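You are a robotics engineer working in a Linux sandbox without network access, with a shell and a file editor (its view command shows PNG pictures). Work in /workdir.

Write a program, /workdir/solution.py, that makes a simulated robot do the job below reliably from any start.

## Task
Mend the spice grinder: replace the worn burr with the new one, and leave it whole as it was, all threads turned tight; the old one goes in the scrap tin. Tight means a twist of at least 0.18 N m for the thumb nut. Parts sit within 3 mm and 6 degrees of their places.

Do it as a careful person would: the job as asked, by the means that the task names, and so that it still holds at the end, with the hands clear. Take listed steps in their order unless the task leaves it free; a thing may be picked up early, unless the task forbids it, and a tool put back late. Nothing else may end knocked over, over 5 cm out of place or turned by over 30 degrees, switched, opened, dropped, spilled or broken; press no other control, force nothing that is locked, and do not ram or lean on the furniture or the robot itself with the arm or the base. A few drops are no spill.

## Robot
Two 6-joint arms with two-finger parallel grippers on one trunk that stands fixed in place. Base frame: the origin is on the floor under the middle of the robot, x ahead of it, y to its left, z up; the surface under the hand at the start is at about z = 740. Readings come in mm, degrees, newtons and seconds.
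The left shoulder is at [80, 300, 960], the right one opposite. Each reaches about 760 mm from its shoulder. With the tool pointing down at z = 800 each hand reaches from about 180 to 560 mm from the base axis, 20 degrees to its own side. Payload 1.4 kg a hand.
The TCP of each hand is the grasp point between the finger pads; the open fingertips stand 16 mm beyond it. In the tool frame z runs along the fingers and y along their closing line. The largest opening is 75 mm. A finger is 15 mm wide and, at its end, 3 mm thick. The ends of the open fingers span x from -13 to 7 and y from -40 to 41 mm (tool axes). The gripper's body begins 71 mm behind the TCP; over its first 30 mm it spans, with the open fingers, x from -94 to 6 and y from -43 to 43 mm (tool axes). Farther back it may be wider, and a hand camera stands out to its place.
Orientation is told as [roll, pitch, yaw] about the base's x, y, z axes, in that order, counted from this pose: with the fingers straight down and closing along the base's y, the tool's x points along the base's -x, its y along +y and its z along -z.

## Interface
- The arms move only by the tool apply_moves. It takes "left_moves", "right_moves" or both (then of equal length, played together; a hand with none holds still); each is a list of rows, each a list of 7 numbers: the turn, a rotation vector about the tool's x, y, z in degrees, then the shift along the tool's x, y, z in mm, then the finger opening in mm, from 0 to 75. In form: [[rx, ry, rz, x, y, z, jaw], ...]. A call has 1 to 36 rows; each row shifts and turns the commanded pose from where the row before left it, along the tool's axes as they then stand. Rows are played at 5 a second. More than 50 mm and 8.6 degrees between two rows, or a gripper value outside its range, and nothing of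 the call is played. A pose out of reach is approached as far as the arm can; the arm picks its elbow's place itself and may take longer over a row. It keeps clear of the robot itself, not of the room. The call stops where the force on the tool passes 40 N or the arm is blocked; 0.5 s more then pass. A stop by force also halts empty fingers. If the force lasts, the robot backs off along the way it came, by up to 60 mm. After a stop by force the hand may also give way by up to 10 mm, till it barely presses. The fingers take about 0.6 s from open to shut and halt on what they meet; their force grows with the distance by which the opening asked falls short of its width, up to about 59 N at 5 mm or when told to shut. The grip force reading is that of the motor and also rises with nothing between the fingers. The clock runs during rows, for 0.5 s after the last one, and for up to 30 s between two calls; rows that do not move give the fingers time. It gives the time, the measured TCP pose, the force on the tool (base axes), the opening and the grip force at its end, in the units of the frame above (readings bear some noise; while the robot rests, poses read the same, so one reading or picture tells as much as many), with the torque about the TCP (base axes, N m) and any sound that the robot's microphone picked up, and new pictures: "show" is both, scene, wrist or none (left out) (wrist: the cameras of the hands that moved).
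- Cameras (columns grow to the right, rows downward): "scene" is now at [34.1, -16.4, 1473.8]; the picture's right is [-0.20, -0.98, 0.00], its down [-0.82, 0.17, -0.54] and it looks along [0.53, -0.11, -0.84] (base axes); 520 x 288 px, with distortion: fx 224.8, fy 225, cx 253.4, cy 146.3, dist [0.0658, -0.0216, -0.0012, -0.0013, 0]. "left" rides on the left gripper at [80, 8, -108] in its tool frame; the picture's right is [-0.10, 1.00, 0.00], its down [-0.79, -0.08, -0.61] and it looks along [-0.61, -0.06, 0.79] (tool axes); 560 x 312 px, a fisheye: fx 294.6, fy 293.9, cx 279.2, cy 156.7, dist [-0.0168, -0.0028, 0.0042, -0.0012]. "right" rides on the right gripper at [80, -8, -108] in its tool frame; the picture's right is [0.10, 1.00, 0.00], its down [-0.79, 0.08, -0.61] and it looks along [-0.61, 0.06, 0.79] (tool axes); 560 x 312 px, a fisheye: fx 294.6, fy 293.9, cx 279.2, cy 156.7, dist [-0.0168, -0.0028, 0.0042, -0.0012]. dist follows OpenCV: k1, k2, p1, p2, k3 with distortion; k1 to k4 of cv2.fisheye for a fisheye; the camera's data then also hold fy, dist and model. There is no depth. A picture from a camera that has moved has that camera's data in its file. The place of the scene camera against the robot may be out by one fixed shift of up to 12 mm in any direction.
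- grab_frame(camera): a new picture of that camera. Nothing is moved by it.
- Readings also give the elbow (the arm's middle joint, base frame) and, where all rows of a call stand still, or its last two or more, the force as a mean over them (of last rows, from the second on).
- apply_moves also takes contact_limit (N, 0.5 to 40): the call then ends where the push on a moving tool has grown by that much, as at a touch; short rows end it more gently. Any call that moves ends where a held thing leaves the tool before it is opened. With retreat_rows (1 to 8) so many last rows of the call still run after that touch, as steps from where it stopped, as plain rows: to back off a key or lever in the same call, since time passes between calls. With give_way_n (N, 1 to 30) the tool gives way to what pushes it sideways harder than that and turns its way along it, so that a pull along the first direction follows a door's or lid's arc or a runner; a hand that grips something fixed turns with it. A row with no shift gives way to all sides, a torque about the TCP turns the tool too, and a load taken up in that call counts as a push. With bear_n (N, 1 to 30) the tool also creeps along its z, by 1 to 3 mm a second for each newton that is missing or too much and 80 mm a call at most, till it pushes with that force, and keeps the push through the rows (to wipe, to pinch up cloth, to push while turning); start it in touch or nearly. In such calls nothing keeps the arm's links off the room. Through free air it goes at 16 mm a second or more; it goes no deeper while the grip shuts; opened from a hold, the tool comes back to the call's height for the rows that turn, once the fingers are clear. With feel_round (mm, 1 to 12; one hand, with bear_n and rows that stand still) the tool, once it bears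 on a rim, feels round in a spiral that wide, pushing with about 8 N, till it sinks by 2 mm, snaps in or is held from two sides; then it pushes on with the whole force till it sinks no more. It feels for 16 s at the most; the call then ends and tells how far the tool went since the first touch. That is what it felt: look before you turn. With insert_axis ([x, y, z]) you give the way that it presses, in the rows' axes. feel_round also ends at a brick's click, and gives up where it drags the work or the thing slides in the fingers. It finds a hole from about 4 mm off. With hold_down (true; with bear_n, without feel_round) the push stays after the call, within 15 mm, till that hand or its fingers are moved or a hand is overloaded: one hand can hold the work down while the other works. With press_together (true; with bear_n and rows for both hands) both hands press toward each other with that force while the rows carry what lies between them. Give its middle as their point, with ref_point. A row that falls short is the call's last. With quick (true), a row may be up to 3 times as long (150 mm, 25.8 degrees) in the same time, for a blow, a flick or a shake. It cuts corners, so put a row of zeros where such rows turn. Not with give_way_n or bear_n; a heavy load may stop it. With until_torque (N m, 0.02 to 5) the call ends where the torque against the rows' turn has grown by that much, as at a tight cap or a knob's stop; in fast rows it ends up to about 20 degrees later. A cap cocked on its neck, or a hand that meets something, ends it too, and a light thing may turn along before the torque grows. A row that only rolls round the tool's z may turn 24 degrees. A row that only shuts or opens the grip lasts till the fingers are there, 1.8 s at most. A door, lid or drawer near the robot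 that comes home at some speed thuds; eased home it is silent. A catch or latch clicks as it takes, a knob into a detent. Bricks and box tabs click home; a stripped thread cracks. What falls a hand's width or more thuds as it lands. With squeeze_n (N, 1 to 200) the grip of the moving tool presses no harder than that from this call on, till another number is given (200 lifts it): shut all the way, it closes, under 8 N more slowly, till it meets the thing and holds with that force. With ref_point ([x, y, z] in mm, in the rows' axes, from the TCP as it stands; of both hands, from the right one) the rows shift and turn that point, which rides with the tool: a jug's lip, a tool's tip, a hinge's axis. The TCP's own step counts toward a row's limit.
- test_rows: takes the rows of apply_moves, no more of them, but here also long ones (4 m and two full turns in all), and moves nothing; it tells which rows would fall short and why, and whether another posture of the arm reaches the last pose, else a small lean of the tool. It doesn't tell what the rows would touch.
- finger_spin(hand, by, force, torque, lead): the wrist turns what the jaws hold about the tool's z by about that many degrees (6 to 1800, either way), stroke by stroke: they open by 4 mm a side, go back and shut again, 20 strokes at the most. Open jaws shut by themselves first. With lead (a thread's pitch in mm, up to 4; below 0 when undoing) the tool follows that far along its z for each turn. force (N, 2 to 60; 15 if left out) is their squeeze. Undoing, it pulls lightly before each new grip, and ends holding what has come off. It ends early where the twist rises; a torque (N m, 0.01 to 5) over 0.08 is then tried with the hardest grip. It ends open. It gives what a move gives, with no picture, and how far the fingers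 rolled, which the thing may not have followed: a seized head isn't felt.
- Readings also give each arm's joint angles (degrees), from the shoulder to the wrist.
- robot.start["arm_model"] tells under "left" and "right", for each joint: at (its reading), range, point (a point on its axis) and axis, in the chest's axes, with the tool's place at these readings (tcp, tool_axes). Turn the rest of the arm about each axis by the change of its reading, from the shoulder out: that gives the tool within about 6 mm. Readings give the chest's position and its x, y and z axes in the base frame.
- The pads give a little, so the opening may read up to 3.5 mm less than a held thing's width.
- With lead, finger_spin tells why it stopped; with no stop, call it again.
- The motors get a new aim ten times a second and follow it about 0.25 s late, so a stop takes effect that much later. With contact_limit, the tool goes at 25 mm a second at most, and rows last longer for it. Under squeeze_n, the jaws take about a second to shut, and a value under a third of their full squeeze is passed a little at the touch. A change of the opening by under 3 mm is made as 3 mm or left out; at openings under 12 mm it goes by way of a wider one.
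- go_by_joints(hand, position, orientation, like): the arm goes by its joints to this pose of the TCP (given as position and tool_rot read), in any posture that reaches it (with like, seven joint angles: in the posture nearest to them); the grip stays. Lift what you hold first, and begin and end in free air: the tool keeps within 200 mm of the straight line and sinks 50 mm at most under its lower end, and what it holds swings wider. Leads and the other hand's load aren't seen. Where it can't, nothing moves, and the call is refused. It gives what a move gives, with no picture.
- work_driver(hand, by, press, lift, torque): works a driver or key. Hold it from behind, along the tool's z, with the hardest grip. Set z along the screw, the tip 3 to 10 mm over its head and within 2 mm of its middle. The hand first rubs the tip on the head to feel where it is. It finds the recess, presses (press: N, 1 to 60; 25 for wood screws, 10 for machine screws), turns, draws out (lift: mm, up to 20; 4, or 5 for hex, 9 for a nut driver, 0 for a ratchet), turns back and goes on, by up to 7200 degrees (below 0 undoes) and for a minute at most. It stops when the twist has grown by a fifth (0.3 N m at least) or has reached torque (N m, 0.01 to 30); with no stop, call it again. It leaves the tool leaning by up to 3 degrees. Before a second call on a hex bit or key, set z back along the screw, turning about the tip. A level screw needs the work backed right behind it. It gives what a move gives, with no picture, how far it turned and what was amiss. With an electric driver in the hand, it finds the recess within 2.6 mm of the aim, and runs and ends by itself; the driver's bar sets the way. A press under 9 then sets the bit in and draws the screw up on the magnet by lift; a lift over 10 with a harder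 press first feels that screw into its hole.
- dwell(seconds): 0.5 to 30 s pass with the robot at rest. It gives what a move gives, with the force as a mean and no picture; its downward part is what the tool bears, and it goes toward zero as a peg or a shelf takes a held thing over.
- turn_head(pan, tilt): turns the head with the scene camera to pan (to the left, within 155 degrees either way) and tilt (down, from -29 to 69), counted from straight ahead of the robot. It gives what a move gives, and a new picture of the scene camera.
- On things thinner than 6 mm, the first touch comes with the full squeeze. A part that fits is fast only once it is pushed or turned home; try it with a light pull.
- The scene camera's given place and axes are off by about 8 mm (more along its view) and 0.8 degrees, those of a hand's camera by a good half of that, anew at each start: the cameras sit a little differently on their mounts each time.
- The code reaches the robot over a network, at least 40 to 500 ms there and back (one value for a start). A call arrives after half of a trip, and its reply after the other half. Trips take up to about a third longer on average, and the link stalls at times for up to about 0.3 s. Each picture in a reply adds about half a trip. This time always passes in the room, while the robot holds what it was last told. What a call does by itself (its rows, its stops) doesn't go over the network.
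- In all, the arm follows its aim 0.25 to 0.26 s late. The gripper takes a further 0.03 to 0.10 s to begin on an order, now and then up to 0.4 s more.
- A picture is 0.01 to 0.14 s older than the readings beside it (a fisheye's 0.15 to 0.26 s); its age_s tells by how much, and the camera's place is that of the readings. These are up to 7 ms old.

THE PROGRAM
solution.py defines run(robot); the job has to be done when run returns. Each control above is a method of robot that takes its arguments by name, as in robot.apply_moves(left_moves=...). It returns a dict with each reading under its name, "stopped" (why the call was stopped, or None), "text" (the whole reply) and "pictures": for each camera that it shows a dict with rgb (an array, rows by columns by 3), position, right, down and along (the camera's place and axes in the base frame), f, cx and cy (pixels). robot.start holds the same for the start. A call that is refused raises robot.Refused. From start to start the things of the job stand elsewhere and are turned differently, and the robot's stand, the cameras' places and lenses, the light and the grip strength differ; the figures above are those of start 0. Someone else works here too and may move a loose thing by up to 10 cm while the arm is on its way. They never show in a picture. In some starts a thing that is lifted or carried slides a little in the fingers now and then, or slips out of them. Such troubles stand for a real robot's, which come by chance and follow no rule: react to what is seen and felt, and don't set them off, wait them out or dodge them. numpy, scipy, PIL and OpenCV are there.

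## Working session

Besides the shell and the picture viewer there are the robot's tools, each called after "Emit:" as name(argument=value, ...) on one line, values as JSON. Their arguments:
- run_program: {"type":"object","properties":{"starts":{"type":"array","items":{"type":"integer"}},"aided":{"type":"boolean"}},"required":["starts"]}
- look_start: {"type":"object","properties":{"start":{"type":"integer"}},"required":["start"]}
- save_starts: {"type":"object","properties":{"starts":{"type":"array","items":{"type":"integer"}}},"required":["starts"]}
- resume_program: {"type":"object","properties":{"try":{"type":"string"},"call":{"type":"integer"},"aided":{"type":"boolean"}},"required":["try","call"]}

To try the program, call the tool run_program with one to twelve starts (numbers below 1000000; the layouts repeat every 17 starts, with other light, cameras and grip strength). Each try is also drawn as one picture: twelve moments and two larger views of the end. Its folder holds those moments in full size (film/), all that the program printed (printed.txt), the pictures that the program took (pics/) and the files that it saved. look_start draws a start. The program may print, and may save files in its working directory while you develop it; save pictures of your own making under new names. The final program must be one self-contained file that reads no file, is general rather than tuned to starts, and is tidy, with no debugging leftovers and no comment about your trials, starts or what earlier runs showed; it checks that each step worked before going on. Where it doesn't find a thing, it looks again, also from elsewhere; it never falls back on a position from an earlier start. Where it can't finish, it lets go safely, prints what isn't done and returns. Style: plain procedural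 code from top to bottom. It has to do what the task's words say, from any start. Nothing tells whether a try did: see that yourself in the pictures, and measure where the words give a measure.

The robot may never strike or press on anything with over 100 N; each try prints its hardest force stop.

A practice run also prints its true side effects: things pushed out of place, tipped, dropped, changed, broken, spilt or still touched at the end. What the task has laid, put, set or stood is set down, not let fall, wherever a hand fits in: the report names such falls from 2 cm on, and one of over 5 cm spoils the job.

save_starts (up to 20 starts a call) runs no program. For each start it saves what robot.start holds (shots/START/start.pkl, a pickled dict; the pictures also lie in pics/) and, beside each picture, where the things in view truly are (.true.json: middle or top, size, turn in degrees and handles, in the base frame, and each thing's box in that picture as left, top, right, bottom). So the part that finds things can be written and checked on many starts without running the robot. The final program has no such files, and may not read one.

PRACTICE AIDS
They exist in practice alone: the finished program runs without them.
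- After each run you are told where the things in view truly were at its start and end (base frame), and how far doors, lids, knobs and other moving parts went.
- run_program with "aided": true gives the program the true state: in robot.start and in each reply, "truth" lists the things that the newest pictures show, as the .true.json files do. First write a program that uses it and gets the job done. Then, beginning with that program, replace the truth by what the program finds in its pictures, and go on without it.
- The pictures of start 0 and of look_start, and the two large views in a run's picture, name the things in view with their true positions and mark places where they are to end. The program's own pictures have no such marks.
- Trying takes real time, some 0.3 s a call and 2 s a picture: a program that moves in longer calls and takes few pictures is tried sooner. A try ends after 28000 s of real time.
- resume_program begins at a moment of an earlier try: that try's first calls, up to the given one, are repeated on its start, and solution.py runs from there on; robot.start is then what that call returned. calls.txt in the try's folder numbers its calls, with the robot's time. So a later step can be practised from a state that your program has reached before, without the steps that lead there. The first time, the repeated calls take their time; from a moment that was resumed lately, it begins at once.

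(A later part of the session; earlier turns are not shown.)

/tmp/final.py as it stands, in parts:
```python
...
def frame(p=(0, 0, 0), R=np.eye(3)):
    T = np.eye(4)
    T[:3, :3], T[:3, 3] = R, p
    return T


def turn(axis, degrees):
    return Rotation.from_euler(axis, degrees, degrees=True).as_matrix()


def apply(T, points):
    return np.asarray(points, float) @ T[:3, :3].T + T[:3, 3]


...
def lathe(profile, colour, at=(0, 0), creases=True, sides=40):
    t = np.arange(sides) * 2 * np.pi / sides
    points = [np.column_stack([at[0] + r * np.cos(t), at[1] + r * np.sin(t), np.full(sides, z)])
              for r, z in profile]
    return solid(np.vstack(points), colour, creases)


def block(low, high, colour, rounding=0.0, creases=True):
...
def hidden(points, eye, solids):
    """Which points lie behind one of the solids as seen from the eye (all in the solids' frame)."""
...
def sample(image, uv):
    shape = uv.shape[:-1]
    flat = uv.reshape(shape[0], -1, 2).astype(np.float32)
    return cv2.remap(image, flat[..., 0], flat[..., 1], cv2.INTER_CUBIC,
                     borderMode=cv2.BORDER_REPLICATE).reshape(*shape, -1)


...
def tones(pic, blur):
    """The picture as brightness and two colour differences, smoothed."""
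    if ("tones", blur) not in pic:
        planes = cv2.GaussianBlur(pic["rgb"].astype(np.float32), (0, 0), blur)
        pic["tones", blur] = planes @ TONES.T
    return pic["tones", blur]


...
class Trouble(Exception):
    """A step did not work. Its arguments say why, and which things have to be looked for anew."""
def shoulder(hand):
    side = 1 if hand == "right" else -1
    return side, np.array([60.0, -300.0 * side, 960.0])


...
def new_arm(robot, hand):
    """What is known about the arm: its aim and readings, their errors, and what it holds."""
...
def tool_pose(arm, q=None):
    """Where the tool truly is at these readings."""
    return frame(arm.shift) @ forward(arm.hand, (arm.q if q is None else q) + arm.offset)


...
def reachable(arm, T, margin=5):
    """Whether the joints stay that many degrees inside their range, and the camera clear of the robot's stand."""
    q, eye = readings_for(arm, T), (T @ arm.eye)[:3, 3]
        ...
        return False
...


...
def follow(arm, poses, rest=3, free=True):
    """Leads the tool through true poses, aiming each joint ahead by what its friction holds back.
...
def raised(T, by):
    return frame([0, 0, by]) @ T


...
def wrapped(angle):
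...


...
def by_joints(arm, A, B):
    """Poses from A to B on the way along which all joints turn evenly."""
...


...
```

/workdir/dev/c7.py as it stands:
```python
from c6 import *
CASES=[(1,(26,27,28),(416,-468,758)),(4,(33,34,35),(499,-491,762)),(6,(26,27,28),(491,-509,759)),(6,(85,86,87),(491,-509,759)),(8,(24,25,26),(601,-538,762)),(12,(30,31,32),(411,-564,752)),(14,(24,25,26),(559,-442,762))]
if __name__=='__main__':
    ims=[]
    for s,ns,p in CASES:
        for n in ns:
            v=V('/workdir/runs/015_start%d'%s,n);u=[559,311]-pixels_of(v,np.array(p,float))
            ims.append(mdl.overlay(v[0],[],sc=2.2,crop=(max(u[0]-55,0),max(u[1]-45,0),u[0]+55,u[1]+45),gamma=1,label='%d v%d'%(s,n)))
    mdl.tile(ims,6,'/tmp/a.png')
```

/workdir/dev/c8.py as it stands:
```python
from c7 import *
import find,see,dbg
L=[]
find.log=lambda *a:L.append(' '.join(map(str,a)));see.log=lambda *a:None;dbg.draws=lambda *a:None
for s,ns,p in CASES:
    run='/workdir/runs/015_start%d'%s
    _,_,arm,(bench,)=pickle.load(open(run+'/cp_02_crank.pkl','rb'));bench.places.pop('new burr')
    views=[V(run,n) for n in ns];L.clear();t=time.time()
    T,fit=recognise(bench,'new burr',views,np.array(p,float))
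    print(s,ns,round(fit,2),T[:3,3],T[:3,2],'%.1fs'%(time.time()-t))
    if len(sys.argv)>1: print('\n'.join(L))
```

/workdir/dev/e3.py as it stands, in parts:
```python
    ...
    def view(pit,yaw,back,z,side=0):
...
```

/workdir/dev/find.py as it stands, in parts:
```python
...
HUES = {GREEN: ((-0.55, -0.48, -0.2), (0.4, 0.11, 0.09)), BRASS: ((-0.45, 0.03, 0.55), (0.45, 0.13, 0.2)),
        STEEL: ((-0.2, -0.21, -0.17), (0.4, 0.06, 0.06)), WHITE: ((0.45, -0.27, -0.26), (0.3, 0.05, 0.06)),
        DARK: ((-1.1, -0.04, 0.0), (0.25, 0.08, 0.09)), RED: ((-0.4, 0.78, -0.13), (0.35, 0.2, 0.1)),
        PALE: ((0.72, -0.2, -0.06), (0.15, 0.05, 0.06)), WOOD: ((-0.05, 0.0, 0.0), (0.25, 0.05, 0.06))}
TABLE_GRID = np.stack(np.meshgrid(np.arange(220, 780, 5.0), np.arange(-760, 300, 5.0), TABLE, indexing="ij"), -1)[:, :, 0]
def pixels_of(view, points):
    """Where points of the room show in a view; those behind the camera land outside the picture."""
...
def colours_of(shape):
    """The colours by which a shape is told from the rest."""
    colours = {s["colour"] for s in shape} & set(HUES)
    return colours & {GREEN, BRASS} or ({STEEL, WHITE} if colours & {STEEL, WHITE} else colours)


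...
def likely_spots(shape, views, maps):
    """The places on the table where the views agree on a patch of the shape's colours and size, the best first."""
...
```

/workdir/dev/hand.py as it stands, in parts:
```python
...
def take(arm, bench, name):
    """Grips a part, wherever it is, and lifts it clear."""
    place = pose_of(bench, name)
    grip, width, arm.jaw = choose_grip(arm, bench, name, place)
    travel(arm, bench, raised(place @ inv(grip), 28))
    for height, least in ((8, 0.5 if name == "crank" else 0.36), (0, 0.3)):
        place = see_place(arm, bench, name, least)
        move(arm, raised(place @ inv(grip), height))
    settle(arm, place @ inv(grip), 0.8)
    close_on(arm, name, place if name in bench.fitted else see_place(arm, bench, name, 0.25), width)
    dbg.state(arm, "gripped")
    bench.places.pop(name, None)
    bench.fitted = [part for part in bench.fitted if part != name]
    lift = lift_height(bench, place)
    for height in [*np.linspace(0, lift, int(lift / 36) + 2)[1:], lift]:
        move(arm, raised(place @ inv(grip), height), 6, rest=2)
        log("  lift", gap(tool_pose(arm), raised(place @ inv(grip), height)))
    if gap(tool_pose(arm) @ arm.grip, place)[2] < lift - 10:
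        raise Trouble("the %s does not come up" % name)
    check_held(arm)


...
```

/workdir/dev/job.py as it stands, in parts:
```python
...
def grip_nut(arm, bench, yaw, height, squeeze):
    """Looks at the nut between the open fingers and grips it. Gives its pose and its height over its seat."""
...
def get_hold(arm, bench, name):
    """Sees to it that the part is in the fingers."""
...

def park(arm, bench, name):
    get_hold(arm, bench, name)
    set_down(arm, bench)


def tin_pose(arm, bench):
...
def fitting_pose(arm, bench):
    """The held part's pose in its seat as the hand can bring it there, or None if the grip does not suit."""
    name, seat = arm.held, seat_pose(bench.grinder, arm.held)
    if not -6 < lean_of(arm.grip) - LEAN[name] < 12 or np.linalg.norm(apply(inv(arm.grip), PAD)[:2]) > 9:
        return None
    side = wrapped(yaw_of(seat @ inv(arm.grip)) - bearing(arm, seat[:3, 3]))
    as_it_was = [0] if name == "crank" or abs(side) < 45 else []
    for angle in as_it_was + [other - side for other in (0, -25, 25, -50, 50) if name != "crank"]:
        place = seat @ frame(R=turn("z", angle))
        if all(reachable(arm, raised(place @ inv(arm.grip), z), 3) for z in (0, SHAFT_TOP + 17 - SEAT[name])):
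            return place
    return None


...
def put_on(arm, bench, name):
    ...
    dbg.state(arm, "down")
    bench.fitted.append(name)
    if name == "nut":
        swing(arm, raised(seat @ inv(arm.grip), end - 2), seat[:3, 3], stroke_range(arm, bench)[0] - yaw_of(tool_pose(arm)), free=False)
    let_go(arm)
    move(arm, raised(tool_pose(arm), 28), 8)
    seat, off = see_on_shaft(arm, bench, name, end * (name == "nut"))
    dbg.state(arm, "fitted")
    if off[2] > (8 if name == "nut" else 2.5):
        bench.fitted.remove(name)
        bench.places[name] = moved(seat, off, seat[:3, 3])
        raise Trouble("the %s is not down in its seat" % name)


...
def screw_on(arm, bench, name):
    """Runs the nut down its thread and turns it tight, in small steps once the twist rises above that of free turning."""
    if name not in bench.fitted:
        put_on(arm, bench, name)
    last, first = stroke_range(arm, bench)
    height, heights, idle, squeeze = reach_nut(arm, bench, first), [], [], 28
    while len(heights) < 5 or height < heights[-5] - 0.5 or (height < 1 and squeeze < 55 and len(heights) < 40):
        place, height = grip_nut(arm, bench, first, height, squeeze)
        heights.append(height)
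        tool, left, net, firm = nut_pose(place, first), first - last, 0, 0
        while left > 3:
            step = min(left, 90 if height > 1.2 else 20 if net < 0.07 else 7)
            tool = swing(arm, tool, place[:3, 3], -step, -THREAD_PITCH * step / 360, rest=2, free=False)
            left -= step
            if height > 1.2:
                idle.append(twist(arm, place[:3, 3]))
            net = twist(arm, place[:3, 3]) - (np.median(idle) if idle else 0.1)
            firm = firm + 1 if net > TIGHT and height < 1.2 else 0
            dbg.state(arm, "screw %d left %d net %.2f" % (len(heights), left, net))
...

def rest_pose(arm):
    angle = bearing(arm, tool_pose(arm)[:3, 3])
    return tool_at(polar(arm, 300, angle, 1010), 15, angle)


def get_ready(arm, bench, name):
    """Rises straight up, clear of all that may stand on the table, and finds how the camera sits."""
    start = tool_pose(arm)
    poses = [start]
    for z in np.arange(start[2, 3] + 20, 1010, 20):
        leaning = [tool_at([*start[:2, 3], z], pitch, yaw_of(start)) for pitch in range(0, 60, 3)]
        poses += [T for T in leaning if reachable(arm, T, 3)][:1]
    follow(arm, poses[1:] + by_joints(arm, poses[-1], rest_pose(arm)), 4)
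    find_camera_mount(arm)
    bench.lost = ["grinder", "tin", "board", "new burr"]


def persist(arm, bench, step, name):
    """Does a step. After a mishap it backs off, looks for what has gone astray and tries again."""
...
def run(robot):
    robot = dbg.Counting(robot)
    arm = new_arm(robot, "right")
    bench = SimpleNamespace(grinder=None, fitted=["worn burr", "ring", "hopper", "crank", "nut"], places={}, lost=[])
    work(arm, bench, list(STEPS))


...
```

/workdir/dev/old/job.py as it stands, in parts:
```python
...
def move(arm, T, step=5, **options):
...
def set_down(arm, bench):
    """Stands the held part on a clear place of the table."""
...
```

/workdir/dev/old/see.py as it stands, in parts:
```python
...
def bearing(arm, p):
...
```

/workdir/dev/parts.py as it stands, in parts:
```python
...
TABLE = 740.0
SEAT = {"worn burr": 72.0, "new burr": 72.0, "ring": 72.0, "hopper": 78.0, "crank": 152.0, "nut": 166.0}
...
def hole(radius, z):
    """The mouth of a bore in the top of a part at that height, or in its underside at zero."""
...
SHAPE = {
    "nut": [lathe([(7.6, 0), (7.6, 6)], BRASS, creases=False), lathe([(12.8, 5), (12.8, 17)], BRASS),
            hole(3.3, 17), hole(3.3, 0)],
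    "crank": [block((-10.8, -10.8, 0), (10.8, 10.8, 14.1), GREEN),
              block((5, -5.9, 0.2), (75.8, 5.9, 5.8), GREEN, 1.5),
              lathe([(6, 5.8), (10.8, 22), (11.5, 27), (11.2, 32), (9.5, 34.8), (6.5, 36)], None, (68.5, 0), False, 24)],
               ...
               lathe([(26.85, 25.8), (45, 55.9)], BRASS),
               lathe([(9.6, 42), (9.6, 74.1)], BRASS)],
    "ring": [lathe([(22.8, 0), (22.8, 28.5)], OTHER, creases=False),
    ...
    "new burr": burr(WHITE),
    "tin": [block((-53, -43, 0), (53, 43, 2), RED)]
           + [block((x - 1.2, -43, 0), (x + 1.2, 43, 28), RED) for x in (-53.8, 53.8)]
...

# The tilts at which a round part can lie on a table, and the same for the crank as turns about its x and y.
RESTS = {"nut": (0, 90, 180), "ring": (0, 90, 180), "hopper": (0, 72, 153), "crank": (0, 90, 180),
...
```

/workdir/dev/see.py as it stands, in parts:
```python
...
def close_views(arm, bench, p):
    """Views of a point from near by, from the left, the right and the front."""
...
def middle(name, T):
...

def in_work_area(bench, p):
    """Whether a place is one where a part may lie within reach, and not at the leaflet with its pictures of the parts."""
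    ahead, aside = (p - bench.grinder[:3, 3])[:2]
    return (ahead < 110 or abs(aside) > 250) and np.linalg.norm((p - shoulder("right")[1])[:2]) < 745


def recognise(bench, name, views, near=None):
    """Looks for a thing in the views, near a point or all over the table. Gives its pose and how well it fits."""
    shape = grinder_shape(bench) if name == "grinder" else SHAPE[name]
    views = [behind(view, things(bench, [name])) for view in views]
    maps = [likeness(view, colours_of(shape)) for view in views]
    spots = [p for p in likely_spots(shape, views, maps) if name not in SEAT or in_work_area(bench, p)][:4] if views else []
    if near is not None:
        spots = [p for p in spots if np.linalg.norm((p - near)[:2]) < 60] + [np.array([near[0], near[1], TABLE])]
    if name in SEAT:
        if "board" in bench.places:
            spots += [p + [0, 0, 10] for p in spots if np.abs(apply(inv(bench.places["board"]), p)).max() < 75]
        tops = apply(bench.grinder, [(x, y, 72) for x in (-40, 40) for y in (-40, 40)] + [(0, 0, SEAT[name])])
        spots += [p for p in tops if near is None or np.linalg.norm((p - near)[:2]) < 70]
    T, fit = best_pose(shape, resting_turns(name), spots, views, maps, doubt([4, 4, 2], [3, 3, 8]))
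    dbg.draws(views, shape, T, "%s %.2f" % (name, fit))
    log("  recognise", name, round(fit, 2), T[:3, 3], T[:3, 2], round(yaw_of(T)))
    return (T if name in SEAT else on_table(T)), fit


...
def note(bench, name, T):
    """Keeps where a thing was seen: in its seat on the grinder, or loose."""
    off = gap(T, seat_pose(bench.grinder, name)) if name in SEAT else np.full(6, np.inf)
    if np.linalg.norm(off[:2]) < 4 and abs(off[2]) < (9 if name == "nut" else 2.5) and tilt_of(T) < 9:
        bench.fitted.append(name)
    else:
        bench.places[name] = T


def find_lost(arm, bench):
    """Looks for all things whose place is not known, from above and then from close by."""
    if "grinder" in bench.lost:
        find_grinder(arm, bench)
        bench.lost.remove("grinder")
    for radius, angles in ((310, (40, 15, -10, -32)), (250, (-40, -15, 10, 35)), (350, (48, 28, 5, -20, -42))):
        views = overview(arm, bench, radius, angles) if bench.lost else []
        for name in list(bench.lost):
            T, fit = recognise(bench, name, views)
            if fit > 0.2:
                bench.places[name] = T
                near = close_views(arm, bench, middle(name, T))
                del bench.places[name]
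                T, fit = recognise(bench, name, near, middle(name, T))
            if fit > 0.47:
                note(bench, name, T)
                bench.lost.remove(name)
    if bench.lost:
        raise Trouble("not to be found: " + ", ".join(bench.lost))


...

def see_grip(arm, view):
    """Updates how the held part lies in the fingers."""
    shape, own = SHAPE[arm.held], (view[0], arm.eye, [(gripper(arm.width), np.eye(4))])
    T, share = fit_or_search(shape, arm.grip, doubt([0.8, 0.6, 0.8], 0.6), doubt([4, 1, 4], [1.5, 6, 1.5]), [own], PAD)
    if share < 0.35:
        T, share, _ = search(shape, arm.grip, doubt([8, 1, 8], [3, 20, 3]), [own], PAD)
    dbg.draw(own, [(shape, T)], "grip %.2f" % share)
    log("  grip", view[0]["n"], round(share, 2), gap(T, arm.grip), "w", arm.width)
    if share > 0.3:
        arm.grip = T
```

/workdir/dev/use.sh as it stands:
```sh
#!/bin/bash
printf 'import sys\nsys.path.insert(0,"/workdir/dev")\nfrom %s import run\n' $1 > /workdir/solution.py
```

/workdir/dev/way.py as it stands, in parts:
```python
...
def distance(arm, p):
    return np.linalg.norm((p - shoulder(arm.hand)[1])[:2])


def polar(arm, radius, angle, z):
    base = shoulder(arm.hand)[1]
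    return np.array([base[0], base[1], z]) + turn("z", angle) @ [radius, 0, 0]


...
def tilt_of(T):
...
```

```bash
cd /workdir/dev; cp -r /workdir/dev /workdir/dev_0830 2>/dev/null; python3 - <<'E'
import re
def sub(f,a,b,n=1):
    s=open(f).read();assert s.count(a)>=1,(f,a);assert n==0 or s.count(a)==n,(f,a,s.count(a));open(f,'w').write(s.replace(a,b))
sub('parts.py','''               lathe([(9.6, 42), (9.6, 74.1)], BRASS)],''','''               lathe([(9.6, 42), (9.6, 74.1)], BRASS), hole(41.7, 55.9)],''')
sub('parts.py','block((-53, -43, 0), (53, 43, 2), RED)','block((-53, -43, 0), (53, 43, 4), RED)')
sub('parts.py','''# The tilts at which''','''FLOOR = {"board": 10.0, "tin": 4.0}
# The tilts at which''')
sub('find.py','''DARK: ((-1.1, -0.04, 0.0), (0.25, 0.08, 0.09)), RED''','''DARK: ((-0.9, 0.02, 0.0), (0.25, 0.08, 0.08)), RED''')
sub('find.py','''WHITE: ((0.45, -0.27, -0.26), (0.3, 0.05, 0.06)),''','''WHITE: ((0.43, -0.25, -0.24), (0.3, 0.05, 0.055)),''')
sub('find.py','''PALE: ((0.72, -0.2, -0.06), (0.15, 0.05, 0.06))''','''PALE: ((0.67, -0.22, -0.08), (0.14, 0.065, 0.06))''')
sub('find.py','''    return colours & {GREEN, BRASS} or ({STEEL, WHITE} if colours & {STEEL, WHITE} else colours)''',
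'''    if PALE in colours:
        return {PALE, WHITE}
    return colours & {GREEN, BRASS} or ({STEEL, WHITE} if colours & {STEEL, WHITE} else colours)''')
sub('see.py','''def in_work_area(bench, p):
    """Whether a place is one where a part may lie within reach, and not at the leaflet with its pictures of the parts."""
    ahead, aside = (p - bench.grinder[:3, 3])[:2]
    return (ahead < 110 or abs(aside) > 250) and np.linalg.norm((p - shoulder("right")[1])[:2]) < 745


def recognise(bench, name, views, near=None):''','''def behind_grinder(bench, p):
    """Whether a place is as far back as the leaflet stands, with its misleading pictures of the parts."""
    return bench.grinder is not None and p[0] > bench.grinder[0, 3] + 95


def recognise(bench, name, views, near=None, ruled_out=()):''')
sub('see.py','''    spots = [p for p in likely_spots(shape, views, maps) if name not in SEAT or in_work_area(bench, p)][:4] if views else []
    if near is not None:
        spots = [p for p in spots if np.linalg.norm((p - near)[:2]) < 60] + [np.array([near[0], near[1], TABLE])]
    if name in SEAT:
        if "board" in bench.places:
            spots += [p + [0, 0, 10] for p in spots if np.abs(apply(inv(bench.places["board"]), p)).max() < 75]
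        tops = apply(bench.grinder, [(x, y, 72) for x in (-40, 40) for y in (-40, 40)] + [(0, 0, SEAT[name])])
        spots += [p for p in tops if near is None or np.linalg.norm((p - near)[:2]) < 70]
''','''    spots = [p for p in likely_spots(shape, views, maps) if all(apart(p, other) > 30 for other in ruled_out)] if views else []
    if near is None:
        spots = [p for p in spots if not behind_grinder(bench, p)][:4] + [p for p in spots if behind_grinder(bench, p)][:2]
    else:
        spots = [p for p in spots if apart(p, near) < 60][:2] + [np.array([near[0], near[1], TABLE])]
    if name in SEAT:
        spots += [p + [0, 0, FLOOR[under]] for p in spots for under in FLOOR
                  if under in bench.places and apart(p, bench.places[under][:3, 3]) < 95]
        tops = apply(bench.grinder, [(x, y, 72) for x in (-40, 40) for y in (-40, 40)] + [(0, 0, SEAT[name])])
        spots += [p for p in tops if near is None or apart(p, near) < 70]
''')
sub('see.py','''    if np.linalg.norm(off[:2]) < 4 and abs(off[2]) < (9 if name == "nut" else 2.5) and tilt_of(T) < 9:''',
'''    if np.linalg.norm(off[:2]) < 9 and -4 < off[2] < (14 if name == "nut" else 3) and (name == "nut" or tilt_of(T) < 9):''')
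sub('see.py','''def find_lost(arm, bench):
    """Looks for all things whose place is not known, from above and then from close by."""''','''def look_for(arm, bench, name, views):
    """Goes close to the places where a thing seems to show in views from above. Tells whether it was at one of them."""
    ruled_out = []
    for _ in range(3):
        T, fit = recognise(bench, name, views, None, ruled_out)
        ruled_out.append(middle(name, T))
        if fit > (0.56 if behind_grinder(bench, ruled_out[-1]) else 0.25):
            bench.places[name] = T
            near = close_views(arm, bench, ruled_out[-1])
            del bench.places[name]
            T, fit = recognise(bench, name, near, ruled_out[-1])
            if fit > 0.45:
                note(bench, name, T)
                return True
    return False


def find_lost(arm, bench):
    """Looks for all things whose place is not known."""''')
sub('see.py','''        for name in list(bench.lost):
            T, fit = recognise(bench, name, views)
            if fit > 0.2:
                bench.places[name] = T
                near = close_views(arm, bench, middle(name, T))
                del bench.places[name]
                T, fit = recognise(bench, name, near, middle(name, T))
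            if fit > 0.47:
                note(bench, name, T)
                bench.lost.remove(name)
''','''        for name in list(bench.lost):
            if look_for(arm, bench, name, views):
                bench.lost.remove(name)
''')
sub('way.py','''def polar(arm''','''def apart(p, q):
    return np.linalg.norm((p - q)[:2])


def polar(arm''')
sub('way.py','''    return np.linalg.norm((p - shoulder(arm.hand)[1])[:2])''','''    return apart(p, shoulder(arm.hand)[1])''')
sub('see.py','''def see_grip(arm, view):''','''def spoke_turn(view, T):
    """By how many degrees the hopper's three spokes show turned from where they belong at its pose T."""
    angle, radius = np.meshgrid(np.radians(np.arange(30, 390)), np.arange(14, 31, 2.0), indexing="ij")
    points = np.stack([radius * np.cos(angle), radius * np.sin(angle), np.full(angle.shape, 48.3)], -1)
    light = np.log(sample(tones(view[0], 0.6), pixels_of(view, apply(T, points)))[..., 0] + 10)
    ridge = np.minimum(light - np.roll(light, 7, 0), light - np.roll(light, -7, 0)).clip(0, 0.25)
    eye, points = apply(inv(T), view[1][:3, 3]), points.reshape(-1, 3)
    at_rim = points + (eye - points) * 7.6 / max(eye[2] - 48.3, 1)
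    shown = (np.hypot(*at_rim[:, :2].T) < 40) & ~hidden(points, eye, SHAPE["hopper"][2:3])
    shown &= ~hidden(apply(T, points), view[1][:3, 3], view[2][0][0])
    votes = (ridge * shown.reshape(ridge.shape)).reshape(3, 120, -1).sum((0, 2))
    votes = sum(np.roll(votes, k) for k in range(-2, 3)) / 5
    log("  spokes", votes.argmax() - 60, round(votes.max(), 2), round(np.roll(votes, -votes.argmax())[15:-15].max(), 2))
    return votes.argmax() - 60 if votes.max() > max(0.8, 1.5 * np.roll(votes, -votes.argmax())[15:-15].max()) else 0


def see_grip(arm, view):''')
sub('see.py','''    if share > 0.3:
        arm.grip = T
''','''    if share > 0.3:
        arm.grip = T @ frame(R=turn("z", spoke_turn(own, T))) if arm.held == "hopper" else T
''')
E
cat > n5.py <<'E'
from n1 import *
see.log=lambda *a:(print('   ',*a[1:],end='') if 'spokes' in a[0] else None)
for run in sorted(glob.glob('/workdir/runs/01[57]_start*')):
    L=open(run+'/log.txt').read().split('\n');print(run[-11:],end='')
    for l in L:
        if l.startswith('  grip '):
            n=int(l.split()[1]);d=D(run,n)
            if d['ctx']['held']=='hopper':
                v=V(run,n);arm=SimpleNamespace(held='hopper',grip=d['ctx']['grip'],eye=inv(d['tool'])@d['C'],width=d['width']);see_grip(arm,v);print(' |',end='')
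    print('   truth',' '.join(re.findall(r'hopper \[[^]]*\] y([-0-9]*)','\n'.join(L))))
E
python3 n5.py
```

```text
/015_start1    -1 2.43 0.79 |    0 3.07 0.49 |    -2 2.8 0.62 |    -2 2.9 0.68 |   truth -82 -47 -47 -47 -47 -82 -82 -82
015_start12    -1 1.96 1.04 |    -1 2.83 0.34 |    -4 2.92 0.3 |    -4 1.88 0.84 |    -3 1.87 0.88 |   truth -86 -59 -60 -60 -60 -87 -87 -87 -87
015_start14    -1 3.01 0.85 |    -2 2.06 0.89 |    -2 3.1 1.28 |    -2 3.09 1.32 |   truth -121 -117 -117 -117 -116 -120 -120 -120 -120
/015_start4    -2 3.11 0.67 |    -1 3.05 0.49 |    -2 2.86 0.48 |    -3 2.84 0.66 |    -3 2.9 0.58 |   truth -91 -69 -69 -69 -70 -92 -92 -92 -92
/015_start6    -4 1.92 1.19 |    -3 2.97 0.54 |    -8 2.97 0.56 |    -9 2.31 1.02 |    -9 1.99 1.03 |    -9 2.06 1.04 |   truth -96 -72 -72 -72 -72 -102 -102 -102 -102
/015_start8    -2 3.21 1.19 |    1 3.75 0.52 |    -4 3.23 1.23 |    -3 2.91 1.27 |   truth -126 -85 -85 -85 -85 -127 -127 -127 -127
017_start19    -1 3.22 0.95 |    0 3.75 0.73 |    17 1.41 1.14 |    7 1.83 0.84 |    7 1.99 0.76 |   truth -121 -100 -99 -99 -89 -113 -113 -113 -113 -113
017_start20   truth 
017_start22    2 2.32 0.93 |    12 3.0 0.23 |    14 3.09 0.56 |    12 2.6 1.06 |    12 2.51 1.02 |   truth -109 -72 -72 -72 -72 -95 -95 -95 -95
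017_start24    -3 2.45 0.81 |    -1 2.28 1.14 |    -1 2.61 1.18 |    -2 2.81 0.83 |    -2 2.67 1.04 |   truth -84 -95 -95 -95 -95 -84 -84 -84 -84
017_start26    -1 2.22 1.08 |    -1 3.41 1.05 |    -51 3.15 0.74 |    -52 2.19 1.05 |    -52 2.2 1.03 |   truth -73 -51 -51 -51 -51 -52 -75 -75 -75 -75
017_start27   truth 
017_start28    1 2.1 0.4 |    1 2.98 0.72 |    0 2.93 0.65 |    0 2.33 0.53 |    0 2.31 0.56 |   truth -66 -46 -46 -46 -46 -66 -66 -66 -66
017_start30    -2 3.33 0.79 |    -2 3.47 0.99 |    -4 3.95 0.9 |    -4 3.69 0.71 |    -4 3.77 0.71 |    -3 3.83 0.7 |   truth -121 -130 -130 -130 -131 -122 -122 -122 -122
017_start32    -2 2.37 0.99 |    -1 2.93 0.37 |    -1 2.67 0.75 |    -2 1.92 0.96 |    -2 2.07 0.92 |   truth -91 -69 -69 -69 -69 -91 -91 -91 -91
017_start33    -4 2.83 1.18 |    -1 4.87 0.91 |    -1 4.6 0.71 |    -3 3.74 1.17 |    -3 3.37 1.25 |    -3 3.56 1.22 |   truth -127 -164 -164 -164 -164 -127 -127 -127 -127
```

```bash
cd /workdir/dev; (timeout 560 python3 h3.py 1 12 14 4 6 8 20 22 > /tmp/1.txt & timeout 560 python3 h3.py 24 26 27 28 30 32 33 19 > /tmp/2.txt; wait); cat /tmp/1.txt /tmp/2.txt; python3 c8.py
```

```text
1 [16, 17, 18, 19] | tin 0.70 err 13 | board 0.68 err 2 | new burr 0.69 err 3 13s
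12 [13, 14, 15, 16] | tin 0.72 err 10 | board 0.67 err 3 | new burr 0.65 err 3 14s
14 [15, 16, 17, 18] | tin 0.72 err 7 | board 0.71 err 3 | new burr 0.64 err 6 13s
4 [29, 30, 31, 32] | tin 0.73 err 6 | board 0.70 err 0 | new burr 0.63 err 68 15s
6 [16, 17, 18, 19] | tin 0.73 err 10 | board 0.67 err 1 | new burr 0.68 err 2 13s
8 [15, 16, 17, 18] | tin 0.77 err 6 | board 0.71 err 1 | new burr 0.74 err 7 13s
20 [16, 17, 18, 19] | tin 0.76 err 11 | board 0.69 err 3 | new burr 0.61 err 7 14s
20 [29, 30, 31, 32] | tin 0.74 err 9 | board 0.66 err 3 | new burr 0.68 err 7 14s
20 [36, 37, 38, 39, 40] | tin 0.75 err 10 | board 0.68 err 4 | new burr 0.60 err 5 17s
22 [15, 16, 17, 18] | tin 0.73 err 10 | board 0.72 err 1 | new burr 0.73 err 2 14s
24 [16, 17, 18, 19] | tin 0.69 err 5 | board 0.64 err 4 | new burr 0.68 err 4 14s
24 [29, 30, 31, 32] | tin 0.71 err 5 | board 0.69 err 3 | new burr 0.67 err 3 14s
24 [44, 45, 46, 47] | tin 0.69 err 2 | board 0.63 err 4 | new burr 0.66 err 4 15s
26 [16, 17, 18, 19] | tin 0.73 err 14 | board 0.72 err 1 | new burr 0.73 err 4 13s
27 [15, 16, 17, 18] | tin 0.72 err 8 | board 0.68 err 1 | new burr 0.74 err 8 13s
27 [28, 29, 30, 31] | tin 0.71 err 8 | board 0.70 err 0 | new burr 0.75 err 7 15s
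27 [35, 36, 37, 38] | tin 0.73 err 5 | board 0.73 err 2 | new burr 0.74 err 3 14s
28 [16, 17, 18, 19] | tin 0.70 err 10 | board 0.76 err 2 | new burr 0.68 err 4 13s
30 [15, 16, 17, 18, 19] | tin 0.68 err 9 | board 0.71 err 0 | new burr 0.65 err 2 17s
32 [16, 17, 18, 19] | tin 0.73 err 7 | board 0.74 err 7 | new burr 0.67 err 4 14s
33 [15, 16, 17, 18] | tin 0.74 err 5 | board 0.74 err 12 | new burr 0.78 err 12 13s
1 (26, 27, 28) 0.78 [ 416.06 -468.42  748.03] [-0.04 -0.43  0.9 ] 5.2s
4 (33, 34, 35) 0.68 [ 498.8  -493.5   750.64] [-0.01 -0.02  1.  ] 4.5s
6 (26, 27, 28) 0.71 [ 495.74 -509.7   749.62] [-0.41 -0.28  0.87] 5.1s
6 (85, 86, 87) 0.71 [ 496.07 -509.57  749.62] [-0.42 -0.28  0.86] 4.9s
8 (24, 25, 26) 0.73 [ 607.26 -545.28  750.66] [-0.02  0.01  1.  ] 4.0s
12 (30, 31, 32) 0.78 [ 410.63 -568.37  742.88] [0.   0.03 1.  ] 3.3s
14 (24, 25, 26) 0.67 [ 561.47 -442.25  748.34] [-0.02 -0.02  1.  ] 4.7s
```

```bash
cd /workdir/dev; cat > ed.py <<'E'
def sub(f,a,b,n=1):
    s=open(f).read();assert s.count(a)>=1,(f,a);assert n==0 or s.count(a)==n,(f,a,s.count(a));open(f,'w').write(s.replace(a,b))
E
python3 - <<'E'
from ed import sub
sub('see.py','np.radians(np.arange(30, 390))','np.radians(np.arange(360) + 28.5)')
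sub('see.py','''    log("  spokes", votes.argmax() - 60, round(votes.max(), 2), round(np.roll(votes, -votes.argmax())[15:-15].max(), 2))
    return votes.argmax() - 60 if votes.max() > max(0.8, 1.5 * np.roll(votes, -votes.argmax())[15:-15].max()) else 0
''','''    rival = np.roll(votes, -votes.argmax())[15:-15].max()
    log("  spokes", votes.argmax() - 60, round(votes.max(), 2), round(rival, 2))
    return votes.argmax() - 60 if votes.max() > max(1.0, 1.4 * rival) else 0
''')
sub('hand.py','''        log("  lift", gap(tool_pose(arm), raised(place @ inv(grip), height)))
    if gap(tool_pose(arm) @ arm.grip, place)[2] < lift - 10:
        raise Trouble("the %s does not come up" % name)
''','''        log("  lift", gap(tool_pose(arm), raised(place @ inv(grip), height)))
        if gap(tool_pose(arm) @ arm.grip, place)[2] < height - 20:
            move(arm, place @ inv(grip), 6, free=False)
            raise Trouble("the %s does not come up" % name, name)
''')
sub('job.py','''    as_it_was = [0] if name == "crank" or abs(side) < 45 else []
''','''    as_it_was = [angle for angle in ((0, 120, 240) if name == "hopper" else (0,)) if name == "crank" or abs(wrapped(side + angle)) < 62]
''')
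sub('job.py','''    if off[2] > (8 if name == "nut" else 2.5):
''','''    if name != "nut" and off[2] > 2.5:
''')
sub('job.py','''        place, height = grip_nut(arm, bench, first, height, squeeze)
        heights.append(height)
''','''        place, height = grip_nut(arm, bench, first, height, squeeze)
        height = min([height] + [last_seen + 0.4 for last_seen in heights[-1:]])
        heights.append(height)
''')
sub('job.py','''def get_ready(arm, bench, name):
    """Rises straight up, clear of all that may stand on the table, and finds how the camera sits."""
    start = tool_pose(arm)
''','''def rise(arm, aside=0):
    """Goes straight up from the start, clear of all that may stand on the table, and then to the pose of rest."""
    start = tool_pose(arm)
''')
sub('job.py','''    follow(arm, poses[1:] + by_joints(arm, poses[-1], rest_pose(arm)), 4)
''','''    follow(arm, poses[1:] + by_joints(arm, poses[-1], rest_pose(arm, aside)), 4)


def make_room(arm, bench, name):
    """Takes the other hand up and out of the way."""
    rise(new_arm(arm.robot, "left"), 30)


def get_ready(arm, bench, name):
    rise(arm)
''')
sub('job.py','''def rest_pose(arm):
    angle = bearing(arm, tool_pose(arm)[:3, 3])
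''','''def rest_pose(arm, aside=0):
    angle = bearing(arm, tool_pose(arm)[:3, 3]) + aside
''')
E
cd ../runs; for r in 01[357]_start*; do grep -H "left the tool" $r/log.txt | grep -v TROUBLE | cut -c1-90; done; grep -h "TROUBLE" 01[57]*/log.txt | cut -d' ' -f3- | cut -c1-70 | sort | uniq -c
```

```text
013_start14/log.txt:STOPPED stopped in row 13 (right hand): the held thing left the tool; 
013_start8/log.txt:STOPPED stopped in row 7 (right hand): the held thing left the tool; th
017_start26/log.txt:STOPPED stopped in row 7 (right hand): the held thing left the tool; t
017_start26/log.txt:STOPPED stopped in row 8 (right hand): the held thing left the tool; t
017_start30/log.txt:STOPPED stopped in row 3 (right hand): the held thing left the tool; t
017_start30/log.txt:STOPPED stopped in row 7 (right hand): the held thing left the tool; t
      8 ('not to be found: board',)
      7 ('not to be found: new burr',)
     10 ('not to be found: nut',)
      1 ('the arm was stopped (None)',)
      1 ('the arm was stopped (stopped in row 3 (right hand): the held thing l
      1 ('the arm was stopped (stopped in row 7 (right hand): the force on the
      2 ('the arm was stopped (stopped in row 7 (right hand): the held thing l
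      1 ('the arm was stopped (stopped in row 8 (right hand): the held thing l
      1 ('the fingers missed the nut', 'nut')
      3 ('the fingers missed the worn burr', 'worn burr')
      1 ('the grinder is not where it was', 'grinder')
      3 ('the hopper does not come up',)
      1 ('the new burr is not where it was', 'new burr')
      2 ('the nut does not come up',)
      1 ('the nut does not turn tight',)
      1 ('the nut is not down in its seat',)
      1 ('the nut is not on the shaft', 'nut')
      1 ('the nut lies out of reach', 'nut')
      1 ('the ring is not where it was', 'ring')
      1 ('there is no clear way for the hand',)
```

```bash
cd /workdir/runs; grep -l "not to be found: nut" 01[57]*/log.txt; grep -l "hopper does not come up" 01[57]*/log.txt; for r in 013_start14 013_start8 017_start26; do echo == $r; grep -B7 "^STOPPED.*left the tool" $r/log.txt | cut -c1-170; done; for r in $(grep -l "hopper does not come up" 01[57]*/log.txt); do grep -B8 "hopper does not come up" $r | cut -c1-150; done | head -40
```

```text
015_start1/log.txt
015_start14/log.txt
015_start1/log.txt
015_start14/log.txt
015_start8/log.txt
== 013_start14
  lift [ 2.44 -1.4  -2.23 -0.29 -0.61 -0.09]
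  lift [ 0.35  0.97 -0.69 -0.16 -0.23 -0.35]
  lift [-3.05 -2.21 -2.08 -0.64  0.92  0.24]
  settle 3 [-0.54  1.38 -2.48  0.19  0.15  0.09]
  grip 30 0.85 [ 1.34  0.55  0.24 -1.58 -0.05  2.13] w 21.4
  spot [ 409.15 -275.59  740.  ] 46.09070585439767
  travel 18 970.2741170896314 [ 404.86 -275.46  790.27] 15
STOPPED stopped in row 13 (right hand): the held thing left the tool; the commanded pose is now the measured one t_joint angles: [5.6, 7.3, 0.0, 132.8, 8.9, 92.8, 1.2] | 
== 013_start8
  travel 18 786.1266553423815 [ 598.49 -540.74  802.05] 4
  part new burr 52 0.68 [-1.42  0.75  0.24 -0.12 -0.12  0.2 ] [0.58 0.26 0.3  0.46 0.48 1.97]
  part new burr 53 0.64 [-0.82  0.19  0.02 -0.15 -0.09  0.12] [0.63 0.28 0.2  0.45 0.45 1.97]
  settle 6 [ 1.14 -0.2   0.35  0.19 -0.34 -0.07]
  part new burr 54 0.72 [-0.79 -2.14  1.14 -0.04 -0.08  0.01] [0.58 0.27 0.14 0.44 0.43 1.  ]
533.1 gripped w 31.9 31.2 F [1.95, -0.62, -1.62] T [-0.04, 0.0, -0.01]  base [477, -206, 828] y-125 t0 | new burr [601, -539, 762] y40 t0
  grip 55 0.7 [ 0.41 -0.02 -0.15  0.03 -0.18 -0.05] w 31.9
STOPPED stopped in row 7 (right hand): the held thing left the tool; the commanded pose is now the measured one  0.0 | right_joint angles: [-24.1, 55.8, 0.0, 73.1, 9.4, 8
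== 017_start26
CHECKPOINT 05_worn_burr call 232
  choose worn burr cost 7 pitch 45 side 0 1 12 lean 45
  travel 20 919 0 [ 477.16 -157.35  862.79] 7 9 4
  grinder 64 0.74 [-0.57  1.53  0.53  0.03  0.17  0.24]
  grinder 65 0.71 [-0.32  0.75  0.12 -0.16 -0.02 -0.09]
  settle 1 [ 0.25 -0.21  0.74]
538.1 gripped w 32.0 34.1 F [-0.42, -0.03, 2.97] T [-0.14, 0.1, -0.01]  base [478, -159, 828] y-73 t0 | worn burr [484, -157, 824] y-76 t0
STOPPED stopped in row 7 (right hand): the held thing left the tool; the commanded pose is now the measured one ht_joint angles: [21.3, 14.8, 0.0, 125.5, -9.5, 94.2, 0.7]
--
  choose hopper cost 0 pitch 30 side 0 0 22 lean 30
  travel 20 961 0 [333.94 -59.46 841.3 ] 6 7 7
  part hopper 94 0.49 [-1.78  1.13 -1.   -0.13  0.   -0.12]
  part hopper 95 0.54 [-0.16  0.19 -0.12  0.14 -0.1   0.06]
  settle 0 [ 0.53 -0.47  0.05]
  part hopper 96 0.5 [ 0.09 -0.02  0.04 -0.12 -0.05 -0.05]
766.0 gripped w 19.0 34.5 F [0.03, -0.29, 2.39] T [-0.05, 0.06, -0.03]  base [478, -159, 828] y-73 t0 | hopper [339, -57, 777] y-51 t0
STOPPED stopped in row 8 (right hand): the held thing left the tool; the commanded pose is now the measured one  0.1 | right_joint angles: [44.8, 10.5, 0.0, 126.9, 8.1, 9
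  choose hopper cost 0 pitch 30 side 0 0 22 lean 30
  travel 20 947 0 [353.35 108.03 847.23] 6 9 7
  part hopper 96 0.61 [ 1.77 -1.96 -1.02 -0.07 -0.05 -0.02]
  part hopper 97 0.59 [-0.86  0.24 -0.17  0.15  0.15 -0.31]
  settle 1 [ 0.59  0.36 -0.46]
  part hopper 98 0.64 [-1.88  1.96  0.04  0.06 -0.09  0.2 ]
730.5 gripped w 18.7 32.8 F [0.58, 0.3, 3.43] T [-0.1, 0.21, 0.04]  base [467, -157, 828] y-81 t0 | hopper [362, 106, 777] y-47 t0
  lift [ -3.28  -6.75 -12.95  -1.81   1.48  -0.09]
TROUBLE 732.8 ('the hopper does not come up',)
  choose hopper cost 0 pitch 30 side 0 0 22 lean 30
  travel 20 944 0 [350.79 108.39 844.98] 6 9 7
  part hopper 92 0.6 [-0.34 -0.58 -1.42 -0.2  -0.14  0.  ]
  part hopper 93 0.58 [-0.23  0.42 -0.4   0.11  0.14  0.04]
  settle 4 [-0.08 -0.31  0.11]
  part hopper 94 0.58 [-1.97  1.53 -0.01 -0.01 -0.06 -0.12]
763.2 gripped w 19.0 34.8 F [-3.15, -4.92, 0.92] T [-0.03, -0.03, 0.0]  base [494, -136, 828] y-121 t0 | hopper [353, 108, 777] y-116 t0
  lift [ -3.5   -7.03 -10.82  -2.22   1.4    0.18]
TROUBLE 765.8 ('the hopper does not come up',)
  choose hopper cost 0 pitch 30 side 0 0 22 lean 30
  travel 20 966 0 [367.53 100.61 846.34] 6 11 8
  part hopper 84 0.46 [ 1.63 -0.62 -1.75 -0.12 -0.    0.07]
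  part hopper 85 0.42 [ 0.19 -1.48 -0.48 -0.66  0.37  0.46]
  settle 0 [0.3  0.15 0.49]
  part hopper 86 0.44 [-3.02  1.75  0.71  0.08  0.15 -0.19]
716.2 gripped w 19.2 31.1 F [-0.65, -1.21, 2.8] T [0.06, 0.08, -0.01]  base [477, -206, 828] y-125 t0 | hopper [372, 97, 777] y-85 t0
  lift [ -4.61  -6.79 -11.93  -1.74   1.48  -0.12]
TROUBLE 719.1 ('the hopper does not come up',)
```

```bash
cd /workdir/dev; python3 - <<'E'
from ed import sub
sub('job.py','''        height = min([height] + [last_seen + 0.4 for last_seen in heights[-1:]])
''','')
sub('job.py','''def rest_pose(arm, aside=0):
    angle = bearing(arm, tool_pose(arm)[:3, 3]) + aside
''','''def rest_pose(arm):
    """A pose high over the table; for the left hand one that is out of the right arm's way."""
    angle = bearing(arm, tool_pose(arm)[:3, 3]) if arm.hand == "right" else 30
''')
sub('job.py','def rise(arm, aside=0):','def rise(arm, bench, name):')
sub('job.py','''rest_pose(arm, aside)), 4)


def make_room(arm, bench, name):
    """Takes the other hand up and out of the way."""
    rise(new_arm(arm.robot, "left"), 30)


def get_ready(arm, bench, name):
    rise(arm)
''','''rest_pose(arm)), 4)


def get_ready(arm, bench, name):
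    rise(arm, bench, name)
''')
sub('job.py','''places={}, lost=[])
''','''places={}, lost=[])
    persist(new_arm(robot, "left"), bench, rise, "left hand")
''')
E
cat dry.py; sed -n '/^def rest_pose/,$p' job.py
```

```text
"""Geometric dry run of the planner on the saved layouts."""
import sys,os,json,glob,time,pickle
import job,hand,see,way,find,parts,arm as armm,vis,dbg
from job import *
MODS=[job,hand,see,way,find,parts,armm]
def patch(name,f):
    for m in MODS:
        if hasattr(m,name): setattr(m,name,f)
OUT=[];S=SimpleNamespace()
patch('log',lambda *a:OUT.append(' '.join(map(str,a))))
for n in('state','step','draw','draws','keep'): setattr(dbg,n,lambda *a,**k:None)
def follow_(arm,poses,rest=3,free=True):
    for T in poses:
        if not reachable(arm,T,-2): raise Trouble('unreachable %s'%T[:3,3].round())
    if poses: arm.q=readings_for(arm,poses[-1])
    S.rows+=len(poses)+rest+3
def play_(arm,aims,rest=0,**o):
    arm.width=arm.span if arm.jaw==0 else arm.jaw;S.rows+=rest+5
patch('follow',follow_);patch('play',play_)
patch('settle',lambda arm,T,tol,point=None:follow_(arm,[T]))
patch('look',lambda arm:(None,None,[]));patch('see_grip',lambda *a:None);patch('find_camera_mount',lambda a:None)
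patch('see_grinder',lambda arm,bench,view:bench.grinder)
patch('see_part',lambda bench,name,view,least:bench.places[name])
patch('force',lambda arm:np.zeros(3))
def on_shaft(arm,bench,name,height=0): return seat_pose(bench.grinder,name),np.array([0,0,height+(1 if arm.held=='nut' and S.undo else 0) if name=='nut' else 0,0,0,4*(S.k<2 and name=='crank' and 'nut' in bench.fitted)],float)
patch('see_on_shaft',on_shaft)
patch('recognise',lambda bench,name,views,near=None:(bench.places[name],1))
patch('screw_on',lambda arm,bench,name:(job.put_on(arm,bench,name),job.reach_nut(arm,bench,job.stroke_range(arm,bench)[1]),move(arm,raised(tool_pose(arm),35))))
def forget_(bench,name):
    T=bench.places.get(name)
    if T is not None: OUT.append('  FORGET %s tilt %.0f'%(name,tilt_of(T)));bench.places[name]=settle_part(name,T)
def settle_part(name,T):
    t=tilt_of(T);allow={'nut':18,'hopper':18,'crank':22,'ring':30}.get(name,36)
    R=upright(T)[:3,:3] if t<allow else None
    if R is None:
        rest=min([r for r in RESTS[name] if r>40 and not('burr' in name and r==90)],key=lambda r:abs(r-t))
        R=Rotation.from_rotvec(unit(np.cross([0,0,1],T[:3,2]))*(rest-t),degrees=True).as_matrix()@T[:3,:3]
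    if name=='crank' and t<allow: R=turn('z',heading(T[:3,0]))
    return rest_at(name,R,middle(name,T))
def rest_at(name,R,p):
    P=corners(SHAPE[name])@R.T;lo,hi=P.min(0),P.max(0)
    return frame([p[0]-(lo[0]+hi[0])/2,p[1]-(lo[1]+hi[1])/2,TABLE-lo[2]],R)
patch('forget',forget_)
def layout(s):
    th={}
    for f in glob.glob('/workdir/shots/%d/pics/*.true.json'%s):
        for x in json.load(open(f))['things']:
            if 'centre' in x: th.setdefault(x['name'],x)
    return th
def setup(s,seed=0):
    th=layout(s);start=pickle.load(open('/workdir/shots/%d/start.pkl'%s,'rb'))
    arm=new_arm(SimpleNamespace(start=start),'right');r=np.random.default_rng(seed+100*s)
    if seed:
        arm.offset=r.normal(size=6)*[.5,.8,.8,3.5,2.5,3.5];home=backward('right',tool_at(polar(arm,320,0,880),0,0))
        arm.shift=forward('right',home)[:3,3]-forward('right',home+arm.offset)[:3,3]
    P=lambda n,z:frame([*th[n]['centre'][:2],z],turn('z',th[n]['yaw']))
    bench=SimpleNamespace(grinder=P('thumb nut',740),fitted=["worn burr","ring","hopper","crank","nut"],places={'tin':P('scrap tin',740),'board':P('spares board',740),'new burr':P('new burr',750)},lost=[])
    if th['new burr']['tilt']>5:
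        c=np.array(th['new burr']['centre']);B=bench.places['board'];l=apply(inv(B),c)[:2]/[50,55];k=np.abs(l).argmax();out=B[:3,k]*np.sign(l[k])
        R=Rotation.from_rotvec(np.cross([0,0,1],out)*th['new burr']['tilt'],degrees=True).as_matrix()
        bench.places['new burr']=rest_at('new burr',R,c)
    S.rows=0;S.k=0;S.undo=True;OUT.clear()
    return arm,bench
def go(arm,bench,steps):
    for step,name,_ in steps:
        t=time.time()
        try:
            getattr(job,step.__name__)(arm,bench,name);bench.lost=[]
        except Trouble as e: OUT.append('  FAIL %s %s %s'%(step.__name__,name,e.args));return False
        if name=='nut': S.undo=False
        if time.time()-t>8: OUT.append('  SLOW %s %.0f'%(name,time.time()-t))
    return True
if __name__=='__main__':
    seed=int(sys.argv[1])
    for s in map(int,sys.argv[2:]) if sys.argv[2:] else range(17):
        arm,bench=setup(s,seed);ok=go(arm,bench,STEPS[:-1]+[(withdraw,'hand','')])
        print('==',s,ok,S.rows/5,stroke_range(arm,bench)-bearing(arm,bench.grinder[:3,3]))
        for l in OUT:
            if l.split()[0] in('parking','tin','FAIL','SLOW','FORGET') or (l.split()[0]=='choose' and ('burr' in l or int(l.split('cost ')[1].split()[0])>12)): print(l)
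def rest_pose(arm):
    """A pose high over the table; for the left hand one that is out of the right arm's way."""
    angle = bearing(arm, tool_pose(arm)[:3, 3]) if arm.hand == "right" else 30
    return tool_at(polar(arm, 300, angle, 1010), 15, angle)


def rise(arm, bench, name):
    """Goes straight up from the start, clear of all that may stand on the table, and then to the pose of rest."""
    start = tool_pose(arm)
    poses = [start]
    for z in np.arange(start[2, 3] + 20, 1010, 20):
        leaning = [tool_at([*start[:2, 3], z], pitch, yaw_of(start)) for pitch in range(0, 60, 3)]
        poses += [T for T in leaning if reachable(arm, T, 3)][:1]
    follow(arm, poses[1:] + by_joints(arm, poses[-1], rest_pose(arm)), 4)


def get_ready(arm, bench, name):
    rise(arm, bench, name)
    find_camera_mount(arm)
    bench.lost = ["grinder", "tin", "board", "new burr"]


def persist(arm, bench, step, name):
    """Does a step. After a mishap it backs off, looks for what has gone astray and tries again."""
    for attempt in range(7):
        try:
            if attempt:
                back_off(arm, bench)
            find_lost(arm, bench)
            step(arm, bench, name)
            return True
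        except Trouble as trouble:
            print("%s: %s" % (name, trouble.args[0]))
            log("TROUBLE", arm.reply["t"], trouble.args)
            for thing in trouble.args[1:]:
                forget(bench, thing)
    return False


STEPS = [(get_ready, "camera", "set up the hand's camera"),
         (park, "nut", "unscrew the nut"), (park, "crank", "take off the crank"),
         (park, "hopper", "take off the hopper"), (park, "ring", "take off the ring"),
         (scrap, "worn burr", "put the worn burr in the tin"), (put_on, "new burr", "fit the new burr"),
         (put_on, "ring", "fit the ring"), (put_on, "hopper", "fit the hopper"), (put_on, "crank", "fit the crank"),
         (screw_on, "nut", "turn the nut tight"), (straighten, "crank", "set the crank straight")]


def withdraw(arm, bench, name):
    """Sets down what is still held, and draws the hand back."""
    if arm.held:
        set_down(arm, bench)
    arm.jaw = 75
    travel(arm, bench, rest_pose(arm))


def run(robot):
    robot = dbg.Counting(robot)
    arm = new_arm(robot, "right")
    bench = SimpleNamespace(grinder=None, fitted=["worn burr", "ring", "hopper", "crank", "nut"], places={}, lost=[])
    persist(new_arm(robot, "left"), bench, rise, "left hand")
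    work(arm, bench, list(STEPS))


def work(arm, bench, steps):
    while steps:
        dbg.step("%02d %s" % (len(STEPS) - len(steps), steps[0][1]), arm, bench)
        if not persist(arm, bench, *steps[0][:2]):
            break
        steps.pop(0)
    bench.lost = []
    persist(arm, bench, withdraw, "hand")
    print("Not done: " + "; ".join(step[2] for step in steps) if steps else "The grinder is mended.")
```

```bash
cd /workdir/dev; python3 - <<'E'
from ed import sub
sub('way.py','''    start = tool_pose(arm)
    far = abs(''','''    if not reachable(arm, goal, 0):
        raise Trouble("a place is out of the arm's reach")
    start = tool_pose(arm)
    far = abs(''')
sub('see.py','''    """Looks for all things whose place is not known."""''','''    """Looks for all things whose place is not known. The nut may lie unseen in the hopper until that is off."""''')
sub('see.py','''    if bench.lost:
        raise Trouble("not to be found''','''    if bench.lost and not (bench.lost == ["nut"] and "hopper" in bench.fitted and "worn burr" in bench.fitted):
        raise Trouble("not to be found''')
sub('job.py','''def park(arm, bench, name):
    get_hold(arm, bench, name)
    set_down(arm, bench)
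''','''def park(arm, bench, name):
    if name not in bench.lost:
        get_hold(arm, bench, name)
        set_down(arm, bench)
''')
sub('dry.py',"lambda bench,name,views,near=None:","lambda bench,name,views,near=None,r=():")
E
(timeout 500 python3 dry.py 3 0 1 2 3 4 5 6 7 8 | grep "==\|FAIL" > /tmp/1.txt & timeout 500 python3 dry.py 3 9 10 11 12 13 14 15 16 | grep "==\|FAIL" > /tmp/2.txt; wait); cat /tmp/1.txt /tmp/2.txt; ./use.sh job; cat ../solution.py
```

```text
== 0 True 467.4 [-80.  85.]
== 1 True 461.8 [-70.  70.]
== 2 True 468.4 [-75.  80.]
== 3 True 465.2 [-65.  70.]
== 4 True 471.4 [-80.  80.]
== 5 True 463.2 [-70.  70.]
== 6 True 463.4 [-85.  80.]
== 7 True 470.0 [-70.  75.]
== 8 True 462.4 [-75.  75.]
== 9 True 457.8 [-75.  75.]
== 10 True 466.0 [-80.  80.]
== 11 True 453.4 [-80.  75.]
== 12 True 473.8 [-85.  85.]
== 13 True 461.8 [-65.  70.]
== 14 True 456.0 [-75.  75.]
== 15 True 469.2 [-70.  70.]
== 16 True 473.0 [-85.  85.]
import sys
sys.path.insert(0,"/workdir/dev")
from job import run
```

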